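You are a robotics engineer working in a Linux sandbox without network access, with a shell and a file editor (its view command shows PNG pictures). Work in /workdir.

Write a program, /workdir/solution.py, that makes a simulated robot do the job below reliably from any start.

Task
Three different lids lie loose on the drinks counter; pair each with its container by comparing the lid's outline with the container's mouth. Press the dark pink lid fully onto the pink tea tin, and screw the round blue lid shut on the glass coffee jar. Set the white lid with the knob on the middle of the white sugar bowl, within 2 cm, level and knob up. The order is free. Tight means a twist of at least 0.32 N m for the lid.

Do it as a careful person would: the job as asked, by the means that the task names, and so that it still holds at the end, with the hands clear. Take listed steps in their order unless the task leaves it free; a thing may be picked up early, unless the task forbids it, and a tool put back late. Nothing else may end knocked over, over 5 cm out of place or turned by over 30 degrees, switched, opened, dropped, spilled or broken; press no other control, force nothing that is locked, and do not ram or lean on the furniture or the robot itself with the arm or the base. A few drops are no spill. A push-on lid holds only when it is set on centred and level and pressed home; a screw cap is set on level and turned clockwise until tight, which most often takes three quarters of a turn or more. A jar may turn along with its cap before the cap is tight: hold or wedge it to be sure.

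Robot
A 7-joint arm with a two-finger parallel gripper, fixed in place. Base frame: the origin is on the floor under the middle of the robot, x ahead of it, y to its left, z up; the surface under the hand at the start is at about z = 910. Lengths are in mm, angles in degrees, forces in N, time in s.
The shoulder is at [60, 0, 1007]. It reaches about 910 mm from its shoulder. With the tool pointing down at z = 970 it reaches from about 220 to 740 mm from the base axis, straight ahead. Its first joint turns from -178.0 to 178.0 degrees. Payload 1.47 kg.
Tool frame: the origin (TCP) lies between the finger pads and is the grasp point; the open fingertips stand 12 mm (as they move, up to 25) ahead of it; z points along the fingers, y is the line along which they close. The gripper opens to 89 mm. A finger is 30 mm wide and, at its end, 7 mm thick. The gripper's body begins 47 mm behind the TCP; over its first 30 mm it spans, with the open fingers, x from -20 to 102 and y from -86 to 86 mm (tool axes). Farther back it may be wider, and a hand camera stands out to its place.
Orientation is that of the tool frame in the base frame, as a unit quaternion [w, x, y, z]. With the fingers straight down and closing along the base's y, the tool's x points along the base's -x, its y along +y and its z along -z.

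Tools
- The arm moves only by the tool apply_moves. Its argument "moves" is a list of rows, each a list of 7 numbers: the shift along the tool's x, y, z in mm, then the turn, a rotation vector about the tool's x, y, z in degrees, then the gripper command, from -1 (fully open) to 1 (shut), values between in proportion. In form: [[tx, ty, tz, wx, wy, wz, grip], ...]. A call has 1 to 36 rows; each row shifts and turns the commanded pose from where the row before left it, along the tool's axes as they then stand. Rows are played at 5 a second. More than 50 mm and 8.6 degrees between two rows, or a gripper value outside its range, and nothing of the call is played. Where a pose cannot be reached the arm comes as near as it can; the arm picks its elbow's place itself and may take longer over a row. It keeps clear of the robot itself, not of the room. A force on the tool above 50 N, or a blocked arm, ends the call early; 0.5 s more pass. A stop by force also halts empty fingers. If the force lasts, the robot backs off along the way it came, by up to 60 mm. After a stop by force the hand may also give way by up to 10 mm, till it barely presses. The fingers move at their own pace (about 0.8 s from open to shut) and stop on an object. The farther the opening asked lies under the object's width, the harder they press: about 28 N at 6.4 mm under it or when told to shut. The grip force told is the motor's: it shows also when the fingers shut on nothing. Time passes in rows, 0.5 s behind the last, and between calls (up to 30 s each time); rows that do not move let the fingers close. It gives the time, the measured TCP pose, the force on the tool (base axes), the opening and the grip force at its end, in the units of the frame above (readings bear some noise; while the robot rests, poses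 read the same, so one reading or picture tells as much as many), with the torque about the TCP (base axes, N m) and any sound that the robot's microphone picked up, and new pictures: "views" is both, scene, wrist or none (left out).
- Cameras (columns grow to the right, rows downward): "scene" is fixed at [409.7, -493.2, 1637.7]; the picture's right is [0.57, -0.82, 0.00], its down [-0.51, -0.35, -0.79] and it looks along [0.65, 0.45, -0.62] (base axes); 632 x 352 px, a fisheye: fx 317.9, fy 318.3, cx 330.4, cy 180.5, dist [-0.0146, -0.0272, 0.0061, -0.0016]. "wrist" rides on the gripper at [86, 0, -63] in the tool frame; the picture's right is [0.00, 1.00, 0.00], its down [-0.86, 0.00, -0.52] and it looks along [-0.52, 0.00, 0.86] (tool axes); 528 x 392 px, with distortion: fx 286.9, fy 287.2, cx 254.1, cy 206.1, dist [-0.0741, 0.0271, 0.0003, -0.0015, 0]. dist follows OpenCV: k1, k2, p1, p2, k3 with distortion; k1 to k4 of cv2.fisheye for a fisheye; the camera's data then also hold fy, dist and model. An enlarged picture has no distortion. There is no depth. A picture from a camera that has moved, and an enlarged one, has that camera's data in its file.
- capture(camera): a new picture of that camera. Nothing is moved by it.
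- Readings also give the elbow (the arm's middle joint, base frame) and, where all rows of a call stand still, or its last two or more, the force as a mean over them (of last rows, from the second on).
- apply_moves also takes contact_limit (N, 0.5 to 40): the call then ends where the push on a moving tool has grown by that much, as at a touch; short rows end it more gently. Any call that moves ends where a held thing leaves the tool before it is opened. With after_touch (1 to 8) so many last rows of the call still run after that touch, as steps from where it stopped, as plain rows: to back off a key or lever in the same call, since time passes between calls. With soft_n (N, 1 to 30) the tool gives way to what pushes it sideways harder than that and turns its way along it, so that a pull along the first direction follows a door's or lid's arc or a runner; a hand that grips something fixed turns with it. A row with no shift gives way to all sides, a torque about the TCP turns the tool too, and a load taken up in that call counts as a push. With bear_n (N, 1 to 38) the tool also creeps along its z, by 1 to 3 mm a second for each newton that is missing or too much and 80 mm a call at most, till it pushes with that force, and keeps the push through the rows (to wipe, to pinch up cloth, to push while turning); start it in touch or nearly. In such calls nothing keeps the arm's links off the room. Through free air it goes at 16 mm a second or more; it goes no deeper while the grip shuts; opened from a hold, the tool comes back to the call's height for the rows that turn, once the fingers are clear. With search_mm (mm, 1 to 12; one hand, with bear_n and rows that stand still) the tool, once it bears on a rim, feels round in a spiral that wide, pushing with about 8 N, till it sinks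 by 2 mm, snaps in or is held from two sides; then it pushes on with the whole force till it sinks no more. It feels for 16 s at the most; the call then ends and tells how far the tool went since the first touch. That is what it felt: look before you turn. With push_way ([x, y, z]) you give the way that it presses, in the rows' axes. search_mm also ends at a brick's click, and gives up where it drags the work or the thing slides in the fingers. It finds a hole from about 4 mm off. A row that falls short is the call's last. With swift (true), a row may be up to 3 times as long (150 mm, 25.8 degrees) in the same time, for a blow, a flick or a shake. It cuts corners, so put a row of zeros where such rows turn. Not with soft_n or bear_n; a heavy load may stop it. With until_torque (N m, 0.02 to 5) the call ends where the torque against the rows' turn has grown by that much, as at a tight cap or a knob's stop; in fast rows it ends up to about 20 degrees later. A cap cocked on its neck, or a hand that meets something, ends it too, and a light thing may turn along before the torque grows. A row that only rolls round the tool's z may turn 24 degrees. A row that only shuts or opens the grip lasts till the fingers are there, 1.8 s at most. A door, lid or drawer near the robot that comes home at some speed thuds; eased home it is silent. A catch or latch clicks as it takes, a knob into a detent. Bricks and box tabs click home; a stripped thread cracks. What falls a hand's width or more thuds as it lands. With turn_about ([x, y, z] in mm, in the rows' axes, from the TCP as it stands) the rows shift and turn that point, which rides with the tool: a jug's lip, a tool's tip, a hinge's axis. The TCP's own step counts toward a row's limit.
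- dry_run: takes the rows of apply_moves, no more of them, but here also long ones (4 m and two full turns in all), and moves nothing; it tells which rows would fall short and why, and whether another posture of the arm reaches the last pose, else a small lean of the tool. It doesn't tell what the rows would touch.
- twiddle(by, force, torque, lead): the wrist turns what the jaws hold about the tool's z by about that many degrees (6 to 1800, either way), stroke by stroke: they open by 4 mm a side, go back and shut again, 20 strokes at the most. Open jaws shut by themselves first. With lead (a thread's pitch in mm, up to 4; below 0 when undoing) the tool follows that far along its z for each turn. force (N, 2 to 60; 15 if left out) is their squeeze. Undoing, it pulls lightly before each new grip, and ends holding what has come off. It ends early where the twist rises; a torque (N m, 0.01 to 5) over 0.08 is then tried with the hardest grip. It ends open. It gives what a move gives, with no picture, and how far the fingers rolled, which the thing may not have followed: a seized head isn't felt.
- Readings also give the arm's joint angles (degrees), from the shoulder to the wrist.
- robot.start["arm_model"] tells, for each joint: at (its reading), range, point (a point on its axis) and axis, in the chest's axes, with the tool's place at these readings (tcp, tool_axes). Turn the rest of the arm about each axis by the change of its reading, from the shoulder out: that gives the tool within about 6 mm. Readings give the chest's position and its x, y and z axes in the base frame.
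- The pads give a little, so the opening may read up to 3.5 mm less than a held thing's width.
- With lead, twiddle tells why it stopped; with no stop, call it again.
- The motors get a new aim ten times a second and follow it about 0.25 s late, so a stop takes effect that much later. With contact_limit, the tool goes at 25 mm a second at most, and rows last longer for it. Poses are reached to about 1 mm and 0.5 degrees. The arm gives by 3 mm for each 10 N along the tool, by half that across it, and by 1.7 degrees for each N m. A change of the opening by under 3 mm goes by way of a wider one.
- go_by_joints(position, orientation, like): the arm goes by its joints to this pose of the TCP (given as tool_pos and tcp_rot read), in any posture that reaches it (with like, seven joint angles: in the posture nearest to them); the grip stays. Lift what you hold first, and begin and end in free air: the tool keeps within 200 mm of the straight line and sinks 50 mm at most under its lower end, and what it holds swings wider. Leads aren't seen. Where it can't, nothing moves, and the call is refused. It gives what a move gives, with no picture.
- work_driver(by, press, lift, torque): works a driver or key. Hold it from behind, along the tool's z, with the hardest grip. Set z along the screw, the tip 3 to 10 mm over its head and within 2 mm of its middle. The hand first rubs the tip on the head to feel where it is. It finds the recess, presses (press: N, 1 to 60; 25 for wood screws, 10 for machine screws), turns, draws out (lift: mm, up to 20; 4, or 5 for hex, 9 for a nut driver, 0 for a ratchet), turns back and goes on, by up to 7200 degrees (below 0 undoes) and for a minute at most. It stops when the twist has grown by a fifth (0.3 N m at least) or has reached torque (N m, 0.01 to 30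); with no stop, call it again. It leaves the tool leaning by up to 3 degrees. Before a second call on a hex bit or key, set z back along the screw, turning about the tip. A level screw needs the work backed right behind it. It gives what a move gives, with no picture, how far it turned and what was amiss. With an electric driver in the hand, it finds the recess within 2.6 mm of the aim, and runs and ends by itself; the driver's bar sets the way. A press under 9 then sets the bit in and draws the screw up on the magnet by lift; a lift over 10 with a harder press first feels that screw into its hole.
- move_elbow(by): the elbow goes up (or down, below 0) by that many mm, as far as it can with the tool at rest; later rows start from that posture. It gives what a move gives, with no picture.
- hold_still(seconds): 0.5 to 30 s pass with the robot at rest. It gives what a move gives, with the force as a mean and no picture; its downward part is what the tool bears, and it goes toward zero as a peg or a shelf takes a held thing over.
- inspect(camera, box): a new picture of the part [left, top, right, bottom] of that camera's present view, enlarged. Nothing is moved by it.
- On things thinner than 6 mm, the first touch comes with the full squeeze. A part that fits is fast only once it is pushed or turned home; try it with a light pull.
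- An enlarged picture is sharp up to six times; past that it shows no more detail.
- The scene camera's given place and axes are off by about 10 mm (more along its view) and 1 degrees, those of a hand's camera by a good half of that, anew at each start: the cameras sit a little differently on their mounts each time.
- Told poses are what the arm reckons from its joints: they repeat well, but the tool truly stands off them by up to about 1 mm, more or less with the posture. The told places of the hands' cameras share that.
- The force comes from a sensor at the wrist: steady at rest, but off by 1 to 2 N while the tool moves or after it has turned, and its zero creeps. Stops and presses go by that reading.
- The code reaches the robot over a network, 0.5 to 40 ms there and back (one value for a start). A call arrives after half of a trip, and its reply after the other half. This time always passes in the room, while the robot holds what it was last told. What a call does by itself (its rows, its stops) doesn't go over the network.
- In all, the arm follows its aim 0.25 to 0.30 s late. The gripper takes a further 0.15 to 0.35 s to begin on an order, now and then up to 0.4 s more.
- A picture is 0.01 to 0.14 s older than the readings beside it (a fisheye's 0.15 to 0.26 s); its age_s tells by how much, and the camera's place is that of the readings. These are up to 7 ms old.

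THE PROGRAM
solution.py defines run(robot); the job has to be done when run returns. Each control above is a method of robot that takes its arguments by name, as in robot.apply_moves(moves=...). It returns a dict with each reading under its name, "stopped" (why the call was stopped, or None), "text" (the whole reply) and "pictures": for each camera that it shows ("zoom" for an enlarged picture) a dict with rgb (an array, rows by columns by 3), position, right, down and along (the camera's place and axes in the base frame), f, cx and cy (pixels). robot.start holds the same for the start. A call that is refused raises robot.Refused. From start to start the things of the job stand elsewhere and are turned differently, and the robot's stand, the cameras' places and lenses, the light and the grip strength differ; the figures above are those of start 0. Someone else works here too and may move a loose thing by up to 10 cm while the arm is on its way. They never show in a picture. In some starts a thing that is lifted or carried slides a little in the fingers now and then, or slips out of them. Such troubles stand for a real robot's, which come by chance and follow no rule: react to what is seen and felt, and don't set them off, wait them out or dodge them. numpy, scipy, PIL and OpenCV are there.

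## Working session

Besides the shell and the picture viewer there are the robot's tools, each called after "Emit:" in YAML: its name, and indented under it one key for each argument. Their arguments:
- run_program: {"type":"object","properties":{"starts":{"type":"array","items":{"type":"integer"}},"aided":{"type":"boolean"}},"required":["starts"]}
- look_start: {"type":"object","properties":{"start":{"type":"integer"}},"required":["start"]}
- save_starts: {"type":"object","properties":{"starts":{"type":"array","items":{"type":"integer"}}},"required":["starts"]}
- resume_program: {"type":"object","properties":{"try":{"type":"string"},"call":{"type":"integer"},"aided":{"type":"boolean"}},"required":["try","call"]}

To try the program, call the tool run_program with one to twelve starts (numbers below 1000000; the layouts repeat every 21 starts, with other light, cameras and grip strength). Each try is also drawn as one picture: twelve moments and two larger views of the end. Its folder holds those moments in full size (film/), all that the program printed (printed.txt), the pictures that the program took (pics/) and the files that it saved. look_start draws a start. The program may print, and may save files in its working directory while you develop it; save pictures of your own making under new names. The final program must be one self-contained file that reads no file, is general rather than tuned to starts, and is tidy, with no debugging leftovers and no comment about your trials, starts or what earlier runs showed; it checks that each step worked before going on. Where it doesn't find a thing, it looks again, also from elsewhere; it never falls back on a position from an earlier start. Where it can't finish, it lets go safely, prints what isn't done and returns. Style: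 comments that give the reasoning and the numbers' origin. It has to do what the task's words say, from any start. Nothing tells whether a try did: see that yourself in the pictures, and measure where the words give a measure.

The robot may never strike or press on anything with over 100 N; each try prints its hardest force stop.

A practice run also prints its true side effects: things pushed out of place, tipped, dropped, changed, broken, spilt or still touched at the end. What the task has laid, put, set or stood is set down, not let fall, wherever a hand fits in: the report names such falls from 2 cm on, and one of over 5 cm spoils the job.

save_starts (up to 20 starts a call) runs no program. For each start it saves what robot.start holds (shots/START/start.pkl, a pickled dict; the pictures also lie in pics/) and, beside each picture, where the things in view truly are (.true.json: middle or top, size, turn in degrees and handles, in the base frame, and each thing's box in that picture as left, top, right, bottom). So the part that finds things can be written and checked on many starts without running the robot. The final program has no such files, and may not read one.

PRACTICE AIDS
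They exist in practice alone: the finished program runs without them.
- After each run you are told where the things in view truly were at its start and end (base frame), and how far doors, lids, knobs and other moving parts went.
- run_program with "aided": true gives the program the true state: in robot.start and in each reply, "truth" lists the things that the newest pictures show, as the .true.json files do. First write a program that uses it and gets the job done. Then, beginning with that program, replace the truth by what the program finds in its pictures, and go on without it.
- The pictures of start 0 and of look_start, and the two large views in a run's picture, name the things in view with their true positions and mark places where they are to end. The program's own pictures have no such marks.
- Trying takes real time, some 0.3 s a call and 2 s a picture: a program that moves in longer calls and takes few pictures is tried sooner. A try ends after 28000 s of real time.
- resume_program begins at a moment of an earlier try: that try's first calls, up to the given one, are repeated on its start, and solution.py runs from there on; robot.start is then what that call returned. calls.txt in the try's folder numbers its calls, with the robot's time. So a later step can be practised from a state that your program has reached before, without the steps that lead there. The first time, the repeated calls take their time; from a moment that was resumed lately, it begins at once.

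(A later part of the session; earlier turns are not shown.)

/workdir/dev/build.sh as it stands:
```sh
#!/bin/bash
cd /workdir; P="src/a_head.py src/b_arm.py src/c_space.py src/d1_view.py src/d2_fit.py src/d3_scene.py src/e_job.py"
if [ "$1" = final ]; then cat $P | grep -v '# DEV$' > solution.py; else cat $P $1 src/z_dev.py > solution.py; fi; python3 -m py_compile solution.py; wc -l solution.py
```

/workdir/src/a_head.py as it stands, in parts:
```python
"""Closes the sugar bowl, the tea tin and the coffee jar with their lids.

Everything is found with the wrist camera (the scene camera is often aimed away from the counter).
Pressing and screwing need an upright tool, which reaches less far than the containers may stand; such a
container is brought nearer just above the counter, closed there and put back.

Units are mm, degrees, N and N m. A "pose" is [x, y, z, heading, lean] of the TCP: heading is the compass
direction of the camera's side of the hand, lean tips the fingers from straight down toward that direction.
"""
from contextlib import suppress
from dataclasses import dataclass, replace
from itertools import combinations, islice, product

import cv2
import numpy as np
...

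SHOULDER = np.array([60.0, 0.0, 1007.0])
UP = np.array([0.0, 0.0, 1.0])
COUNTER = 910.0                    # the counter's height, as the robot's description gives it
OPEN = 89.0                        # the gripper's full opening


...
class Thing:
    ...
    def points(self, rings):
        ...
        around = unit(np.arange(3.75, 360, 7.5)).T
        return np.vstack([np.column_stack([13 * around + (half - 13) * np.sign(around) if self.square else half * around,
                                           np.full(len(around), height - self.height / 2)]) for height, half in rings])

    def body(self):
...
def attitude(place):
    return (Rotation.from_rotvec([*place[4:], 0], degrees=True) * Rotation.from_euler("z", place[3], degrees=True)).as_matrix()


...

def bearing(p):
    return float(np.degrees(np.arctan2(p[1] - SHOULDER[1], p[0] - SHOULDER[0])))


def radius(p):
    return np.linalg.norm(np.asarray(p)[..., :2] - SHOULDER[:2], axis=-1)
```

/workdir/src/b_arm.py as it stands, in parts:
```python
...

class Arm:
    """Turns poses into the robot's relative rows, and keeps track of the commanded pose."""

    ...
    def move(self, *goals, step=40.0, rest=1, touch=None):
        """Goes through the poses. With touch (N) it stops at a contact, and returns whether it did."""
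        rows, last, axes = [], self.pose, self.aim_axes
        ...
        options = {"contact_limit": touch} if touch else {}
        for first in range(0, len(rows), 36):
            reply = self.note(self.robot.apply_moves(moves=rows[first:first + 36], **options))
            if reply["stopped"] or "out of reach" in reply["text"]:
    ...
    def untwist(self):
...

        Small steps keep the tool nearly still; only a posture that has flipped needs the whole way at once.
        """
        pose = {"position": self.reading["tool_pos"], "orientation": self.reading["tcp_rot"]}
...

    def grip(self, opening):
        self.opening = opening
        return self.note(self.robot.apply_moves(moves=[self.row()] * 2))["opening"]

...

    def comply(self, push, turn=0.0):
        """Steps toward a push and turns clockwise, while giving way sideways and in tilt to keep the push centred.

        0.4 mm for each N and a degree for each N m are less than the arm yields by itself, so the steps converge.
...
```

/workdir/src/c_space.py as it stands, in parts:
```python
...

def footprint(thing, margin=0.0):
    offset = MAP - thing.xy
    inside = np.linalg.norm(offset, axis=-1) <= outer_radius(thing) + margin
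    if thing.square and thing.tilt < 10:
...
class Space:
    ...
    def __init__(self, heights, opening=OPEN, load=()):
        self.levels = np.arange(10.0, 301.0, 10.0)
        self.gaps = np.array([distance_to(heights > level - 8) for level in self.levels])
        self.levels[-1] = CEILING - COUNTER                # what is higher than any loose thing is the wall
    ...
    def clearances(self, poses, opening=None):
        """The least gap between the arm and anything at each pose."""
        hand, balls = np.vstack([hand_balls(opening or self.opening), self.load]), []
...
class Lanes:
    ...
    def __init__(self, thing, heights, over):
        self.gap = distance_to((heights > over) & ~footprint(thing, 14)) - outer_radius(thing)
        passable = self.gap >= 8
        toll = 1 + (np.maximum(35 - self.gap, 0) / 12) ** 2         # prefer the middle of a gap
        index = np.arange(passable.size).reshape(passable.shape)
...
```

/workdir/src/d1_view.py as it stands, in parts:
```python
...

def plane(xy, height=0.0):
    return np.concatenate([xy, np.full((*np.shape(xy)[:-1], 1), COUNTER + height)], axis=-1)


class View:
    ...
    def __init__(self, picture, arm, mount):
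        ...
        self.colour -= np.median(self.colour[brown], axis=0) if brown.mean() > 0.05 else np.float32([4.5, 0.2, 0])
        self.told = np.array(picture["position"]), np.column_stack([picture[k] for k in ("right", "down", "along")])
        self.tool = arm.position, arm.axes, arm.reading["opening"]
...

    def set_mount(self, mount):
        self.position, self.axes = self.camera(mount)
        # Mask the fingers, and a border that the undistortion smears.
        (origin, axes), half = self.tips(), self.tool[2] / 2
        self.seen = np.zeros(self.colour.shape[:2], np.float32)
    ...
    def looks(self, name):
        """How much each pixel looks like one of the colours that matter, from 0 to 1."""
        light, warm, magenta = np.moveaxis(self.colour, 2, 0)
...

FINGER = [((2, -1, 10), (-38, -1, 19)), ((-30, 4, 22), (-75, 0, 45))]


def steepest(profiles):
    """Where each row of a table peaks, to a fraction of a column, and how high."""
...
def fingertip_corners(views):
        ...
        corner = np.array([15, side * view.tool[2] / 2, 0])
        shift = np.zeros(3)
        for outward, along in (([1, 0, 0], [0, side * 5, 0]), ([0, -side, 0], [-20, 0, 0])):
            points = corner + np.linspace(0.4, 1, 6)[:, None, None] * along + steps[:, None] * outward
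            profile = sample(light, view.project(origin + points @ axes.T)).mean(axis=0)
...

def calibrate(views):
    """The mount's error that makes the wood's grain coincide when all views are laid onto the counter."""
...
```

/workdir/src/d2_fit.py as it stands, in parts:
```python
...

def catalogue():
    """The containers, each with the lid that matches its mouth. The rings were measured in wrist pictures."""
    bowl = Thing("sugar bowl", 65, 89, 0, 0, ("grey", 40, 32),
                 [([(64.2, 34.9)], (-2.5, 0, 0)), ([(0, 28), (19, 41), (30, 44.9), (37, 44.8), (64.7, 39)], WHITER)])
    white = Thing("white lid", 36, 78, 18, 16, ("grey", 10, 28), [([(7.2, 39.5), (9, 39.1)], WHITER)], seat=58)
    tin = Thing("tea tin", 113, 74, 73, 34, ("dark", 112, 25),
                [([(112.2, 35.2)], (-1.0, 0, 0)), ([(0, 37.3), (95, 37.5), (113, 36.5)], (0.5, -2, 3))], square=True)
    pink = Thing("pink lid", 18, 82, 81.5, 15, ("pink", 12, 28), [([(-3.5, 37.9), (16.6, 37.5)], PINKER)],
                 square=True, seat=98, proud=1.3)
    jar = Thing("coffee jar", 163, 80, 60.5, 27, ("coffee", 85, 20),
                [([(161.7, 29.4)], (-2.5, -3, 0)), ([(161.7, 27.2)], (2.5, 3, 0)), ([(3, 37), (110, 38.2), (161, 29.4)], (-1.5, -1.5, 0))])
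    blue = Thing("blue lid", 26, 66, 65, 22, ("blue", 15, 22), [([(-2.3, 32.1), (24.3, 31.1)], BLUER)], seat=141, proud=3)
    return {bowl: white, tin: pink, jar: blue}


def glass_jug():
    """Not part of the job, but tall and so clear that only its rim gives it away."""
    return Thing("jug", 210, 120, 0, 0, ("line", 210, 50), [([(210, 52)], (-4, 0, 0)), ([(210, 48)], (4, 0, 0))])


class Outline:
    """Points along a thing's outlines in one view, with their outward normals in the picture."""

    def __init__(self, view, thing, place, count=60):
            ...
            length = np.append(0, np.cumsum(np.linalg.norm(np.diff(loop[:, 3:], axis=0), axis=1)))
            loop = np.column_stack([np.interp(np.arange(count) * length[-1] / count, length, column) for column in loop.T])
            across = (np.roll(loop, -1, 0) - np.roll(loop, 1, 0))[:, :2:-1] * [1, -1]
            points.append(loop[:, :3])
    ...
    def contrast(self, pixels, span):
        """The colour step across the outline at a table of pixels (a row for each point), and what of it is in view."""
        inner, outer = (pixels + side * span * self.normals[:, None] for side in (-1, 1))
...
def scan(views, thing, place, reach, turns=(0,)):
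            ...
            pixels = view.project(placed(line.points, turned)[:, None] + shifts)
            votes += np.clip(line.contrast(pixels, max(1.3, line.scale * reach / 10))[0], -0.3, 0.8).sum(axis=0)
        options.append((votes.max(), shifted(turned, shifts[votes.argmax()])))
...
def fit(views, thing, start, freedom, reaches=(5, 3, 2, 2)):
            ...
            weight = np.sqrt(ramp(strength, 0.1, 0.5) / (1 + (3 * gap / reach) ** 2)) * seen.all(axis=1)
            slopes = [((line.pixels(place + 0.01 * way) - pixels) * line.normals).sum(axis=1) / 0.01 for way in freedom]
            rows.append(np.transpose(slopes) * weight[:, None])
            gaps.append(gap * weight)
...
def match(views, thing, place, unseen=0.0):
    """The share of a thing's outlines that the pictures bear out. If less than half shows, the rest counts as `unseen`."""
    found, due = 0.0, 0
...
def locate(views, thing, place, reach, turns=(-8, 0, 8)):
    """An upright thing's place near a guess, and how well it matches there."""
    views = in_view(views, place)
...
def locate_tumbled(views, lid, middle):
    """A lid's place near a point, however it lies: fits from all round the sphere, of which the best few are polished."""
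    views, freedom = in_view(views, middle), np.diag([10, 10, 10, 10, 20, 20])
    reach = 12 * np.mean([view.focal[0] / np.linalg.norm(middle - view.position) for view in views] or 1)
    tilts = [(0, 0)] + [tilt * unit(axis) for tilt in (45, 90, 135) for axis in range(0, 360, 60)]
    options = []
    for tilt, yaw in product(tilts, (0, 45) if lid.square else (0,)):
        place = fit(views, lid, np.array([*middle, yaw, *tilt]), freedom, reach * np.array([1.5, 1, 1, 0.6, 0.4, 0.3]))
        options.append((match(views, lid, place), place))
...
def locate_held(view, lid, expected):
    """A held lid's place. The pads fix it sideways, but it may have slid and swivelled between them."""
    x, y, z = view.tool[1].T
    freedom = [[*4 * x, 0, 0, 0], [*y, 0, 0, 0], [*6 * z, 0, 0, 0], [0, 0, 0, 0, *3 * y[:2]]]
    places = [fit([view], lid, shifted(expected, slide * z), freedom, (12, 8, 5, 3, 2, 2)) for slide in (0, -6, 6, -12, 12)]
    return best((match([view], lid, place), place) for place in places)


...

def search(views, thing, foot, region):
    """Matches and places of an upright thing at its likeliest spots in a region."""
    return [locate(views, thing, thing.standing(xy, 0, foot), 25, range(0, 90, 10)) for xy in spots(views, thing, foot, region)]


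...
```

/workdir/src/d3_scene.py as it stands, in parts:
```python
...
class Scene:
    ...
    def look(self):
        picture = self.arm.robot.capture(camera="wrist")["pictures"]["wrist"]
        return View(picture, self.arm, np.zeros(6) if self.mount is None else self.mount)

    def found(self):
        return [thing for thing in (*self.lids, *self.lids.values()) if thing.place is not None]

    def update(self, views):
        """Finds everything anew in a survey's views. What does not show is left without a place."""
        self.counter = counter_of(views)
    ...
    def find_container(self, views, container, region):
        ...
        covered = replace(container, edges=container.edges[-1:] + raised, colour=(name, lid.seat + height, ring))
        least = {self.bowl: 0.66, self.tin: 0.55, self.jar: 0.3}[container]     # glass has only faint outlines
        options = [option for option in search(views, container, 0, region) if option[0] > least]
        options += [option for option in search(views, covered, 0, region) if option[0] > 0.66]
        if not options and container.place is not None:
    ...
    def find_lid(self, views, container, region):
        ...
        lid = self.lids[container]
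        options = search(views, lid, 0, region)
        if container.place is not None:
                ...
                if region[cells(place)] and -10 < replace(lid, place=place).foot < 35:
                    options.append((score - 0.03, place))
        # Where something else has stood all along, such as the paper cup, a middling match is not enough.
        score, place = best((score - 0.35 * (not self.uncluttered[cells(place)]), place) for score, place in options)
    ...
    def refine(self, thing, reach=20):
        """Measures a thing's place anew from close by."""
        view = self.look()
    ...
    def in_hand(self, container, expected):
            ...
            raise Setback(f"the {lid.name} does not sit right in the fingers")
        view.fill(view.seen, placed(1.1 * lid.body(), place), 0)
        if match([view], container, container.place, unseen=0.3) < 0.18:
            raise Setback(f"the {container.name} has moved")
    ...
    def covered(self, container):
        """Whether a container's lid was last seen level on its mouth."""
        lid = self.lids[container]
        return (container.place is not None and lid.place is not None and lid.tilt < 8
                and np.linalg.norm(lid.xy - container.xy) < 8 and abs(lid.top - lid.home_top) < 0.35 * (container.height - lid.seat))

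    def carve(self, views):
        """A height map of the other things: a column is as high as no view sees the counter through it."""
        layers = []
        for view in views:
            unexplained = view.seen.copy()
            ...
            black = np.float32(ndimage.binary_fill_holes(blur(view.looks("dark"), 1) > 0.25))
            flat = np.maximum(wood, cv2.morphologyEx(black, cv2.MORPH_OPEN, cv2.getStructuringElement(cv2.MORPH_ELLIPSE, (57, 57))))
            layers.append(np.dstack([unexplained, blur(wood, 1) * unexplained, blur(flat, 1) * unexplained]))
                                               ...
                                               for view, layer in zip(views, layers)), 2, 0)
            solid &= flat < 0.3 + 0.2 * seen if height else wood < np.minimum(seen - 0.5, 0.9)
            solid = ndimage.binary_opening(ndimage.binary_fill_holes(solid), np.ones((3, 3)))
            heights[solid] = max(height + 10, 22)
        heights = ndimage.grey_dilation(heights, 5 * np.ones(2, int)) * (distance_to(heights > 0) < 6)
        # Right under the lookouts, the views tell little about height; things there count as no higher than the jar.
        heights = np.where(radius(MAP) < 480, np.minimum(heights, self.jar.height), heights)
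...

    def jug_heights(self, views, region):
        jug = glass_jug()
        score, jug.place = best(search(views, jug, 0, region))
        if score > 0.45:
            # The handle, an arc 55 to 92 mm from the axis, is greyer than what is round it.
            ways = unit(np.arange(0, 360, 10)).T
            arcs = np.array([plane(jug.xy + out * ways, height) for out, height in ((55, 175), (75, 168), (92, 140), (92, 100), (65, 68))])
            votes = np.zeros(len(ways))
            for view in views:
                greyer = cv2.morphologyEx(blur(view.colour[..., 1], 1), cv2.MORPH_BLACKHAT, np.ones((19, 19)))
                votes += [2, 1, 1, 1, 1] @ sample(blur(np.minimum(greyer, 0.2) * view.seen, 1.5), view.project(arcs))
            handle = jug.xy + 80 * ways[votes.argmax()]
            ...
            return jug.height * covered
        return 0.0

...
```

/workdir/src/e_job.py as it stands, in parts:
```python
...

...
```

```bash
cd /workdir; cp -r src src_v3; cat > /tmp/e.py <<'E'
import sys; sys.path.insert(0,'/workdir/dev')
from sub import *
cut('a_head.py','"""Closes','from contextlib','''"""Closes the sugar bowl, the tea tin and the coffee jar with their lids.

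The program goes round one loop: look over the whole counter, choose a container that is still open, set its lid on
and make it fast. Each step checks its outcome by sight, sound or touch. Where that is amiss, the hand sets down what
it holds and the loop begins anew, which also copes with things that have been moved or have slipped.

Everything is found with the wrist camera, since the scene camera need not face the counter. A far bowl or tin is
reached by leaning the hand. Screwing needs an upright tool, which reaches less far, so a far jar is carried nearer
just above the counter, closed there and put back.

Units are mm, degrees, N and N m. A "pose" is [x, y, z, heading, lean] of the TCP: heading is the compass direction
of the camera's side of the hand, and lean tips the fingers from straight down toward that direction.
"""
''')
sub('a_head.py',('''        return np.vstack([np.column_stack([13 * around + (half - 13) * np.sign(around) if self.square else half * around,
                                           np.full(len(around), height - self.height / 2)]) for height, half in rings])
''','''        outward = np.sign(around) if self.square else around
        return np.vstack([np.insert(13 * around + (half - 13) * outward, 2, height - self.height / 2, axis=1)
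                          for height, half in rings])
'''),
('''    return (Rotation.from_rotvec([*place[4:], 0], degrees=True) * Rotation.from_euler("z", place[3], degrees=True)).as_matrix()
''','''    """A thing's x, y and z in the base frame, as columns."""
    tilt, turn = (Rotation.from_rotvec(vector, degrees=True) for vector in ([*place[4:], 0], place[3] * UP))
    return (tilt * turn).as_matrix()
'''),
('''SHOULDER = np.array([60.0, 0.0, 1007.0])
UP = np.array([0.0, 0.0, 1.0])
COUNTER = 910.0                    # the counter's height, as the robot's description gives it
OPEN = 89.0                        # the gripper's full opening
''','''# From the robot's description: its shoulder, the counter's height and the gripper's full opening.
SHOULDER, COUNTER, OPEN = np.array([60.0, 0.0, 1007.0]), 910.0, 89.0
UP = np.array([0.0, 0.0, 1.0])
'''),
('''def bearing(p):
''','''def bearing(p):
    """A point's compass direction from the shoulder."""
'''),
('''def radius(p):
''','''def radius(p):
    """A point's level distance from the shoulder."""
'''))

sub('b_arm.py',('''class Arm:
''','''class Arm:
'''),
('''        """Goes through the poses. With touch (N) it stops at a contact, and returns whether it did."""''',
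 '''        """Goes through the poses, step mm a row. With touch (N) it stops at a contact, and returns whether it did."""'''),
('''        for first in range(0, len(rows), 36):
''','''        for first in range(0, len(rows), 36):                                # a call's limit
'''),
('''        Small steps keep the tool nearly still; only a posture that has flipped needs the whole way at once.
''','''        In that posture the two rolling joints are at 0 and the three bending ones add up to 180. Small steps keep
        the tool nearly still; only a posture that has flipped needs the whole way at once.
'''),
('''    def grip(self, opening):
''','''    def grip(self, opening):
        """Commands an opening, and returns the one at which the fingers stop."""
'''))

sub('c_space.py',('''def footprint(thing, margin=0.0):
''','''def footprint(thing, margin=0.0):
    """The part of the map that a thing covers."""
'''),
('''        self.levels = np.arange(10.0, 301.0, 10.0)
''','''        self.levels = np.arange(10.0, 301.0, 10.0)         # the map is cut into slices, with heights rounded up
'''),
('''        """The least gap between the arm and anything at each pose."""''','''        """The least gap between the arm and anything at each pose. The forearm is about 96 to 132 mm thick."""'''),
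('''        passable = self.gap >= 8
''','''        passable = self.gap >= 8                                    # the map is good to about a cell
'''))

sub('d1_view.py',('''pictures

def ramp''','''pictures

# A finger as it shows in the picture, drawn about 2 mm too large: its end and its link are each a wedge between two
# sections, given as (z from the fingertip, inner y, outer y), with y counted from the pad's face.
FINGER = [((2, -1, 10), (-38, -1, 19)), ((-30, 4, 22), (-75, 0, 45))]


def ramp'''),
('''FINGER = [((2, -1, 10), (-38, -1, 19)), ((-30, 4, 22), (-75, 0, 45))]


def steepest''','def steepest'),
('''def plane(xy, height=0.0):
''','''def plane(xy, height=0.0):
    """Points at a height above the counter."""
'''),
('''        self.told = np.array(picture["position"]), np.column_stack([picture[k] for k in ("right", "down", "along")])''',
 '''        self.told = np.array(picture["position"]), np.column_stack([picture[k] for k in ("right", "down", "along")])'''),
('''    def set_mount(self, mount):
        self.position, self.axes = self.camera(mount)
        # Mask the fingers, and a border that the undistortion smears.
''','''    def set_mount(self, mount):
        """Corrects the camera's place, then masks the fingers and a border that the undistortion smears."""
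        self.position, self.axes = self.camera(mount)
'''),
('''        """How much each pixel looks like one of the colours that matter, from 0 to 1."""''',
 '''        """How much each pixel looks like a colour, from 0 to 1. The ramps lie between that colour and the wood's."""'''),
('''        shift = np.zeros(3)
        for outward''','''        shift = np.zeros(3)
        # The black tip's front edge and its inner edge are each where the picture brightens most, within 5 mm.
        for outward'''))
cut('d1_view.py','def calibrate(views):',None,'''def grain_matches(views, levels):
    """For each two views, the pixels that show the same spots of the wood's grain.

    The views are laid onto the counter at 1.2 mm a pixel, as fine as the camera resolves it, and patches of 35 pixels
    are tracked from one to the other; each of the pyramid's levels doubles how far off they may be.
    """
    grid = np.dstack(np.meshgrid(*[np.arange(-420, 420, 1.2)] * 2)) + np.mean([view.position[:2] for view in views], 0)
    maps, pairs, patch = [], [], (35, 35)
    for view in views:
        pixels = view.project(plane(grid))
        wood = cv2.erode(np.uint8(sample(blur(view.looks("wood"), 2) * view.seen, pixels) > 0.7), np.ones((9, 9)))
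        light = sample(view.colour[..., 0], pixels)
        grain = (blur(light, 1) - blur(light * wood, 12) / (blur(wood, 12) + 1e-6)) * wood     # without the shading
        maps.append((view, np.uint8(np.clip(128 + 700 * grain, 0, 255)), cv2.erode(wood, np.ones(patch))))
    for (a, first, first_wood), (b, second, second_wood) in combinations(maps, 2):
        here = cv2.goodFeaturesToTrack(first, 40, 0.05, 22, mask=first_wood & second_wood, blockSize=21)
        if here is None:
            continue
        there = cv2.calcOpticalFlowPyrLK(first, second, here, None, winSize=patch, maxLevel=levels)[0]
        alike = [cv2.matchTemplate(cv2.getRectSubPix(first, patch, tuple(p.tolist())),
                                   cv2.getRectSubPix(second, patch, tuple(q.tolist())),
                                   cv2.TM_CCOEFF_NORMED)[0, 0] > 0.6 for p, q in zip(here[:, 0], there[:, 0])]
        pairs.append([(view, view.project(plane(grid[0, 0] + 1.2 * points[alike, 0])))
                      for view, points in ((a, here), (b, there))])
    return pairs


def calibrate(views):
    """The error of the camera's mount, as a shift and a turn in the camera's axes.

    The mount is off by some 6 mm and 0.6 degrees, while the lids have only 1 mm of play. The right correction makes
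    the wood's grain coincide in all views, and shows the fingertips where they are. The first round finds it roughly,
    so that in the second the fingertips can be found and, being exactly known, weigh as much as 200 spots of grain.
    """
    mount, due = np.zeros(6), [[15, side * views[0].tool[2] / 2] for side in (-1, 1)]
    for levels, trust in ((3, 0), (1, 200)):
        pairs, corners = grain_matches(views, levels), fingertip_corners(views)

        def misfit(guess):
            gaps = [a.meet(in_a, guess) - b.meet(in_b, guess) for (a, in_a), (b, in_b) in pairs]
            gaps += [views[0].meet(corners, guess, *views[0].tips()) - due] * trust
            return np.concatenate([*map(np.ravel, gaps), guess / [20, 20, 20, 2, 2, 2]])       # a weak pull to none

        for tolerance in (4.0, 0.6):                       # larger gaps than this count as false matches
            mount = optimize.least_squares(misfit, mount, loss="cauchy", f_scale=tolerance).x
        for view in views:
            view.set_mount(mount)
    if sum(len(pixels) for (_, pixels), _ in pairs) < 100 or np.median(np.abs(misfit(mount))) > 1:
        raise Setback("the counter's grain does not show well enough to check the camera")
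    return mount


''')

cut('d2_fit.py','def catalogue():','def glass_jug','''def catalogue():
    """The containers, each with the lid whose outline matches its mouth: square, narrow and round, wide and round.

    Sizes are those of the things; rings are (height, half width) as they show to the wrist camera. A container's
    first outlines are the edges of its mouth, and the last is that of its body.
    """
    bowl = Thing("sugar bowl", 65, 89, 0, 0, ("grey", 40, 32),
                 [([(64.2, 34.9)], (-2.5, 0, 0)), ([(0, 28), (19, 41), (30, 44.9), (37, 44.8), (64.7, 39)], WHITER)])
    white = Thing("white lid", 36, 78, 18, 16, ("grey", 10, 28), [([(7.2, 39.5), (9, 39.1)], WHITER)], seat=58)
    tin = Thing("tea tin", 113, 74, 73, 34, ("dark", 112, 25),
                [([(112.2, 35.2)], (-1.0, 0, 0)), ([(0, 37.3), (95, 37.5), (113, 36.5)], (0.5, -2, 3))], square=True)
    pink = Thing("pink lid", 18, 82, 81.5, 15, ("pink", 12, 28), [([(-3.5, 37.9), (16.6, 37.5)], PINKER)],
                 square=True, seat=98, proud=1.3)
    jar = Thing("coffee jar", 163, 80, 60.5, 27, ("coffee", 85, 20),
                [([(161.7, 29.4)], (-2.5, -3, 0)), ([(161.7, 27.2)], (2.5, 3, 0)),
                 ([(3, 37), (110, 38.2), (161, 29.4)], (-1.5, -1.5, 0))])
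    blue = Thing("blue lid", 26, 66, 65, 22, ("blue", 15, 22), [([(-2.3, 32.1), (24.3, 31.1)], BLUER)],
                 seat=141, proud=3)
    return {bowl: white, tin: pink, jar: blue}


''')
sub('d2_fit.py',('''            loop = np.column_stack([np.interp(np.arange(count) * length[-1] / count, length, column) for column in loop.T])
''','''            evenly = np.linspace(0, length[-1], count, endpoint=False)
            loop = np.column_stack([np.interp(evenly, length, column) for column in loop.T])
'''),
('''        """The colour step across the outline at a table of pixels (a row for each point), and what of it is in view."""''',
 '''        """The colour step across the outline at a table of pixels (a row for each point), and what is in view."""'''),
('''            votes += np.clip(line.contrast''','''            # Clipped, so that one strong edge cannot outvote a whole faint outline.
            votes += np.clip(line.contrast'''),
('''            slopes = [((line.pixels(place + 0.01 * way) - pixels) * line.normals).sum(axis=1) / 0.01 for way in freedom]
''','''            slopes = [((line.pixels(place + way / 100) - pixels) * line.normals).sum(axis=1) * 100 for way in freedom]
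'''),
('''    """The share of a thing's outlines that the pictures bear out. If less than half shows, the rest counts as `unseen`."""''',
 '''    """The share of a thing's outlines that the pictures bear out. What is short of half of them counts as `unseen`."""'''),
('''    """A lid's place near a point, however it lies: fits from all round the sphere, of which the best few are polished."""''',
 '''    """A lid's match and place near a point, however it lies: the best few of many rough fits are polished."""'''),
('''    reach = 12 * np.mean([view.focal[0] / np.linalg.norm(middle - view.position) for view in views] or 1)
''','''    scale = np.mean([view.focal[0] / np.linalg.norm(middle - view.position) for view in views] or 1)
    reaches = scale * np.array([18, 12, 12, 7.2, 4.8, 3.6])                # from mm to pixels
'''),
('freedom, reach * np.array([1.5, 1, 1, 0.6, 0.4, 0.3]))','freedom, reaches)'),
('''    """An upright thing's place near a guess, and how well it matches there."""''','''    """An upright thing's match and place, within reach (mm) of a guess."""'''),
('''    """A held lid's place. The pads''','''    """A held lid's match and place. The pads'''),
('''    places = [fit([view], lid, shifted(expected, slide * z), freedom, (12, 8, 5, 3, 2, 2)) for slide in (0, -6, 6, -12, 12)]
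''','''    places = [fit([view], lid, shifted(expected, slide * z), freedom, (12, 8, 5, 3, 2, 2))
              for slide in (0, -6, 6, -12, 12)]
'''),
('''    return [locate(views, thing, thing.standing(xy, 0, foot), 25, range(0, 90, 10)) for xy in spots(views, thing, foot, region)]
''','''    return [locate(views, thing, thing.standing(xy), 25, range(0, 90, 10)) for xy in spots(views, thing, 0, region)]
'''),('def search(views, thing, foot, region):','def search(views, thing, region):'))

sub('d3_scene.py',
('search(views, container, 0, region)','search(views, container, region)'),
('search(views, covered, 0, region)','search(views, covered, region)'),
('search(views, lid, 0, region)','search(views, lid, region)'),
('''        least = {self.bowl: 0.66, self.tin: 0.55, self.jar: 0.3}[container]     # glass has only faint outlines
''','''        # The least matches lie between a container's own and those of look-alikes; glass has only faint outlines.
        least = {self.bowl: 0.66, self.tin: 0.55, self.jar: 0.3}[container]
'''),
('''                    options.append((score - 0.03, place))
''','''                    options.append((score - 0.03, place))                      # a freer fit matches more easily
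'''),
('''        """Measures a thing's place anew from close by."""''','''        """Measures a thing's place anew from close by, where the fingers' shadows may spoil half of its outline."""'''),
('''        view.fill(view.seen, placed(1.1 * lid.body(), place), 0)
''','''        # The lid hides much of the container; only outlines that ought to show and do not count against it.
        view.fill(view.seen, placed(1.1 * lid.body(), place), 0)
'''),
('''        """Whether a container's lid was last seen level on its mouth."""
        lid = self.lids[container]
        return (container.place is not None and lid.place is not None and lid.tilt < 8
                and np.linalg.norm(lid.xy - container.xy) < 8 and abs(lid.top - lid.home_top) < 0.35 * (container.height - lid.seat))
''','''        """Whether a container's lid was last seen level, centred and sunk most of the way into or over its mouth."""
        lid = self.lids[container]
        return (container.place is not None and lid.place is not None
                and lid.tilt < 8 and np.linalg.norm(lid.xy - container.xy) < 8
                and abs(lid.top - lid.home_top) < 0.35 * (container.height - lid.seat))
'''),
('''        layers = []
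''','''        layers, disc = [], cv2.getStructuringElement(cv2.MORPH_ELLIPSE, (57, 57))      # about 10 cm, from a lookout
'''),
('cv2.MORPH_OPEN, cv2.getStructuringElement(cv2.MORPH_ELLIPSE, (57, 57))))','cv2.MORPH_OPEN, disc))'),
('''            solid &= flat <''','''            # The sums count views. One clear sight of the wood frees a spot; higher up, a fifth of the views do.
            solid &= flat <'''),
('''            heights[solid] = max(height + 10, 22)
        heights = ndimage.grey_dilation(heights, 5 * np.ones(2, int)) * (distance_to(heights > 0) < 6)
''','''            heights[solid] = max(height + 10, 22)          # the scale, the lowest thing, is 22 mm high
        heights = ndimage.grey_dilation(heights, (5, 5)) * (distance_to(heights > 0) < 6)
'''),
('''    def heights(self, *without):
''','''    def heights(self, *without):
        """The height map of all that is on the counter, but for some of the six things."""
'''))
cut('d3_scene.py','    def jug_heights','    def heights','''    def jug_heights(self, views, region):
        """A height map of the glass jug, through which the carving sees the counter."""
        jug = glass_jug()
        score, jug.place = best(search(views, jug, region))
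        if score <= 0.45:
            return 0.0
        # The handle, an arc 55 to 92 mm from the axis, is greyer than what is round it.
        ways = unit(np.arange(0, 360, 10)).T
        arcs = np.array([plane(jug.xy + out * ways, height)
                         for out, height in ((55, 175), (75, 168), (92, 140), (92, 100), (65, 68))])
        votes = np.zeros(len(ways))
        for view in views:
            greyer = cv2.morphologyEx(blur(view.colour[..., 1], 1), cv2.MORPH_BLACKHAT, np.ones((19, 19)))
            votes += [2, 1, 1, 1, 1] @ sample(blur(np.minimum(greyer, 0.2) * view.seen, 1.5), view.project(arcs))
        under_handle = np.linalg.norm(MAP - (jug.xy + 80 * ways[votes.argmax()]), axis=-1) < 30
        return jug.height * (footprint(jug) | under_handle)

''')

sub('e_job.py',
('''CARRY_LEANS = (5, 15, 25, 35, 45, 55, 65)
LID_LEANS = (0, 10, 20, 30, 40, 50)
LOW_LEANS = (-35, -20, 0, 20, 40, 55)      # beyond these, the camera or the wrist would meet the counter
ATTEMPTS = 8                       # setbacks allowed for each container
''','''ATTEMPTS = 8                       # setbacks allowed for each container
# The leans considered for the jar, for an upright lid and for a fallen one. Beyond the last of these, the camera or
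# the wrist would meet the counter.
CARRY_LEANS = (5, 15, 25, 35, 45, 55, 65)
LID_LEANS = (0, 10, 20, 30, 40, 50)
LOW_LEANS = (-35, -20, 0, 20, 40, 55)
'''),
('''turn=0.0):
    return np.array([*(SHOULDER''','''turn=0.0):
    """A pose by its bearing and distance from the shoulder; turn is its heading against that bearing."""
    return np.array([*(SHOULDER'''),
('''    """Poses in front of the wall cabinets that by turns show the counter up to the wall and from its front edge on."""''',
 '''    """Poses just in front of the wall cabinets, which by turns show the counter up to the wall and from its edge on.

    At 16 degrees apart, with a picture 85 degrees wide, each spot shows in about five of them.
    """'''),
('''def backed(pose, by=HOVER):
''','''def backed(pose, by=HOVER):
    """A pose drawn back along the tool."""
'''),
('''def above(thing, heading, lean):
''','''def above(thing, heading, lean):
    """The pose from which a thing is measured."""
'''),
('''class Job:
''','''class Job:
    """The steps of the job, and what has been done so far."""

'''),
('''                    self.swing(ring_pose(toward, radius(pose) + out, pose[2] - COUNTER - 1.2 * out, pose[4] - out / 8,
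''','''                    self.swing(ring_pose(toward, radius(pose) + out, pose[2] - COUNTER - 1.2 * out, pose[4] - out / 8,
'''),
('''    def space(self, *without):
''','''    def space(self, *without):
        """The free space for the hand and a lid in it, leaving out the things that it means to touch."""
'''),
('''    def travel(self, goal):
''','''    def travel(self, goal):
        """Goes to a pose by a clear way; from a lookout, it first comes down in front of the wall cabinets."""
'''),
('''                gap = min(gap, space.clearance([shifted(pose, shift + UP * SKIM) for shift in way], handle(thing)[1]))''',
 '''                gap = min(gap, space.clearance([shifted(pose, shift + UP * SKIM) for shift in way], handle(thing)[1]))'''),
('''            if np.linalg.norm(thing.xy - planned) > 20:
''','''            if np.linalg.norm(thing.xy - planned) > 20:    # the clearances would no longer hold
'''),
('''    def take(self, thing, pose):
''','''    def take(self, thing, pose):
        """Measures a thing from close by, feels its way in, and checks the grip by its width."""
'''),
('''        return place_of(self.arm.position + turn @ (self.held.place[:3] - self.taken_at[:3]), turn @ attitude(self.held.place))
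''','''        middle = self.arm.position + turn @ (self.held.place[:3] - self.taken_at[:3])
        return place_of(middle, turn @ attitude(self.held.place))
'''),
('''        headroom = (CEILING - 52 - arm.pose[2]) / np.cos(np.radians(arm.pose[4])) - WRIST_ALONG
''','''        # The wrist's housing stands 48 mm above its middle.
        headroom = (CEILING - 52 - arm.pose[2]) / np.cos(np.radians(arm.pose[4])) - WRIST_ALONG
'''),
('''    def move_jar(self, grasp, way):
''','''    def move_jar(self, grasp, way):
        """Takes the jar, carries it along a way, ready to stop at any touch, and sets it down."""
'''),
('''        crowding = np.where((radius(MAP) > UPRIGHT_REACH - 15) | (radius(MAP) < 380), np.inf, 0.0)
''','''        crowding = np.where((radius(MAP) > UPRIGHT_REACH - 15) | (radius(MAP) < radius(perch(0))), np.inf, 0.0)
'''),
('''        space = self.space(jar, scene.lids[jar])
        self.carry(''','''        space = self.space(jar, scene.lids[jar])
        # In the merit's terms, a mm more of room round the jar is worth a way that is 4 mm longer.
        self.carry('''),
('''            if self.screw_merit(self.space(jar, self.scene.lids[jar]), jar.xy)[0] < 5 or radius(jar.xy) > UPRIGHT_REACH + 8:
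''','''            space = self.space(jar, self.scene.lids[jar])
            if radius(jar.xy) > UPRIGHT_REACH + 8 or self.screw_merit(space, jar.xy)[0] < 5:
'''),
('''        value, choice = best((setting + taking, (grasp, heading)) for lean, (setting, heading) in self.over_mouth(container).items()
''','''        value, choice = best((setting + taking, (grasp, heading))
                             for lean, (setting, heading) in self.over_mouth(container).items()
'''),
('''            arm.heard = ""
''','''            arm.heard = ""                                 # only a snap from now on tells that its lid is home
'''),
('''        drop = self.taken_at[2] - (lid.top - lid.height)
        self.travel(np.array([*container.xy, container.top + drop + 22, heading, lean]))
''','''        hang = self.taken_at[2] - (lid.top - lid.height)
        self.travel(np.array([*container.xy, container.top + hang + 22, heading, lean]))
'''),
('''        on which side it bears. A skirt has to go toward that side, the plug of the bowl's lid away from it.
''','''        on which side it bears. A skirt has to hop toward that side, the plug of the bowl's lid away from it, each
        time by less than the play.
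'''),
('''        """Presses the lid home with the fingertips. It snaps as it goes in, by about 1.3 mm and at under 30 N."""''',
 '''        """Presses the lid home with the fingertips, 44 mm apart so that it goes in level.

        It snaps in by 1.3 mm at about 16 N, and gets twice that. Without a snap it is pressed again, harder, and
        then has to stand at its home height.
        """'''),
('''        The thread runs at 0.06 N m and then stiffens by 0.02 N m a degree. Under 45 N (the arm stops at 50) the
        jar stands firm up to about 0.4 N m. That much is aimed for, and never less than 0.35, which exceeds
        the 0.32 asked for by three times the readings' noise.
''','''        The thread runs at 0.06 N m and then stiffens by 0.02 N m a degree, so from 0.14 N m on the steps are small.
        Under 45 N (the arm stops at 50) the jar stands firm up to about 0.4 N m. That much is aimed for, and never
        less than 0.35, which exceeds the 0.32 asked for by more than the readings' noise.
'''),
('''        # Half a metre out, the hand can lean both ways.
        heights''','''        # Half a metre out, the hand can lean both ways. Low things and the counter's edge may be nearer than tall ones.
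        heights'''),
('''    def close(self, container):
''','''    def close(self, container):
        """Does whatever is left to do for a container."""
'''))
E
python3 /tmp/e.py; dev/build.sh final; awk 'length>120{print FILENAME": "FNR": "$0}' solution.py; python3 -m pyflakes solution.py 2>&1 | head; grep -n "grip_depth\|\.proud\|self\.over\b\|\.over\b" solution.py | cut -c1-140
```

```text
1634 solution.py
solution.py: 426:                     far = max(i for i, pose in enumerate(left) if i == 0 or np.allclose(clear_part(way[-1], pose), pose))
solution.py: 684:         self.view, self.points, self.normals, self.steps = view, np.vstack(points), np.vstack(normals), np.float32(steps)
solution.py: 1257:             options.append((merit(space.clearance([shifted(over, UP * 15), shifted(over, -UP * 35), *strokes]), over), heading))
solution.py: 1534:         for (value, grasp), lean in product(self.grasps(lid, LOW_LEANS, beneath=self.beneath(container)), range(-35, 56, 5)):
python3.13: No module named pyflakes
40:    grip_depth: float              # how far below its top the fingertips go
449:        self.cost, self.index, self.start, self.over = cost.reshape(index.shape), index, thing.xy, over
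457:        shifts = [np.append(p - self.start, self.over) for p in [self.start, *way[3:-2:3][::-1], xy]]
1013:    return placed(UP * (thing.height / 2 - thing.grip_depth + 10), thing.place), thing.grip_width
1383:        lid.place = lid.standing(container.xy, container.yaw, lid.seat + lid.proud)
```

```bash
cd /workdir; python3 - <<'E'
import json,glob
seen={}
for f in glob.glob('shots/*/pics/*.true.json')+glob.glob('shots/*/*.true.json'):
    d=json.load(open(f)); d=d if isinstance(d,list) else d.get('things',d)
    for t in d:
        if 'size' in t: seen.setdefault(t['name'],set()).add(tuple(t['size']))
for k,v in seen.items(): print(k,list(v)[:4])
E
cat > /tmp/e.py <<'E'
import sys; sys.path.insert(0,'/workdir/dev')
from sub import *
sub('c_space.py',('''                    far = max(i for i, pose in enumerate(left) if i == 0 or np.allclose(clear_part(way[-1], pose), pose))
''','''                    reached = [np.allclose(clear_part(way[-1], pose), pose) for pose in left]
                    far = max(np.flatnonzero(reached), default=0)
'''),
(' The forearm is about 96 to 132 mm thick."""',' The forearm counts as seven generous balls."""'))
sub('d2_fit.py',('''        self.view, self.points, self.normals, self.steps = view, np.vstack(points), np.vstack(normals), np.float32(steps)
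''','''        self.view = view
        self.points, self.normals, self.steps = np.vstack(points), np.vstack(normals), np.float32(steps)
'''))
sub('e_job.py',('''            options.append((merit(space.clearance([shifted(over, UP * 15), shifted(over, -UP * 35), *strokes]), over), heading))
''','''            gap = space.clearance([shifted(over, UP * 15), shifted(over, -UP * 35), *strokes])
            options.append((merit(gap, over), heading))
'''),
('''        options = [(-np.inf, (None, 0))]
        for (value, grasp), lean in product(self.grasps(lid, LOW_LEANS, beneath=self.beneath(container)), range(-35, 56, 5)):
''','''        grasps, options = self.grasps(lid, LOW_LEANS, beneath=self.beneath(container)), [(-np.inf, (None, 0))]
        for (value, grasp), lean in product(grasps, range(min(LOW_LEANS), max(LOW_LEANS) + 1, 5)):
'''))
E
python3 /tmp/e.py; dev/build.sh; awk 'length>120{print FILENAME": "FNR}' solution.py
```

```text
tea tin [(74.0, 74.0, 113.0)]
sugar bowl lid [(78.0, 78.0, 36.0)]
sugar bowl [(89.0, 89.0, 65.0)]
coffee jar [(80.0, 80.0, 163.0)]
paper cup [(83.0, 81.0, 110.0)]
water jug [(175.0, 119.0, 210.0)]
lid [(82.0, 82.0, 18.0), (66.0, 65.0, 26.0)]
spray bottle [(111.0, 58.0, 270.0)]
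kitchen scale [(170.0, 220.0, 18.0)]
1674 solution.py
solution.py: 1661
solution.py: 1662
solution.py: 1665
```

```bash
cd /workdir; cat > /tmp/e.py <<'E'
import sys; sys.path.insert(0,'/workdir/dev')
from sub import *
sub('d3_scene.py',('# the scale, the lowest thing, is 22 mm high','# a little over the lowest thing, the scale of 18 mm'))
sub('e_job.py',('''        arm = self.arm
        arm.ease()
        arm.grip(OPEN)
''','''        arm = self.arm
        with suppress(Setback):
            arm.ease()
        arm.grip(OPEN)
'''),
('''    job = Job(robot)
''','''    job = Job(robot)
    troubles = (Setback, robot.Refused, ValueError, cv2.error)             # the last two: nothing to fit in a picture
'''),
('except (Setback, robot.Refused) as why','except troubles as why'),
('with suppress(Setback, robot.Refused):','with suppress(*troubles):'))
E
python3 /tmp/e.py; dev/build.sh
```

```text
1676 solution.py
```

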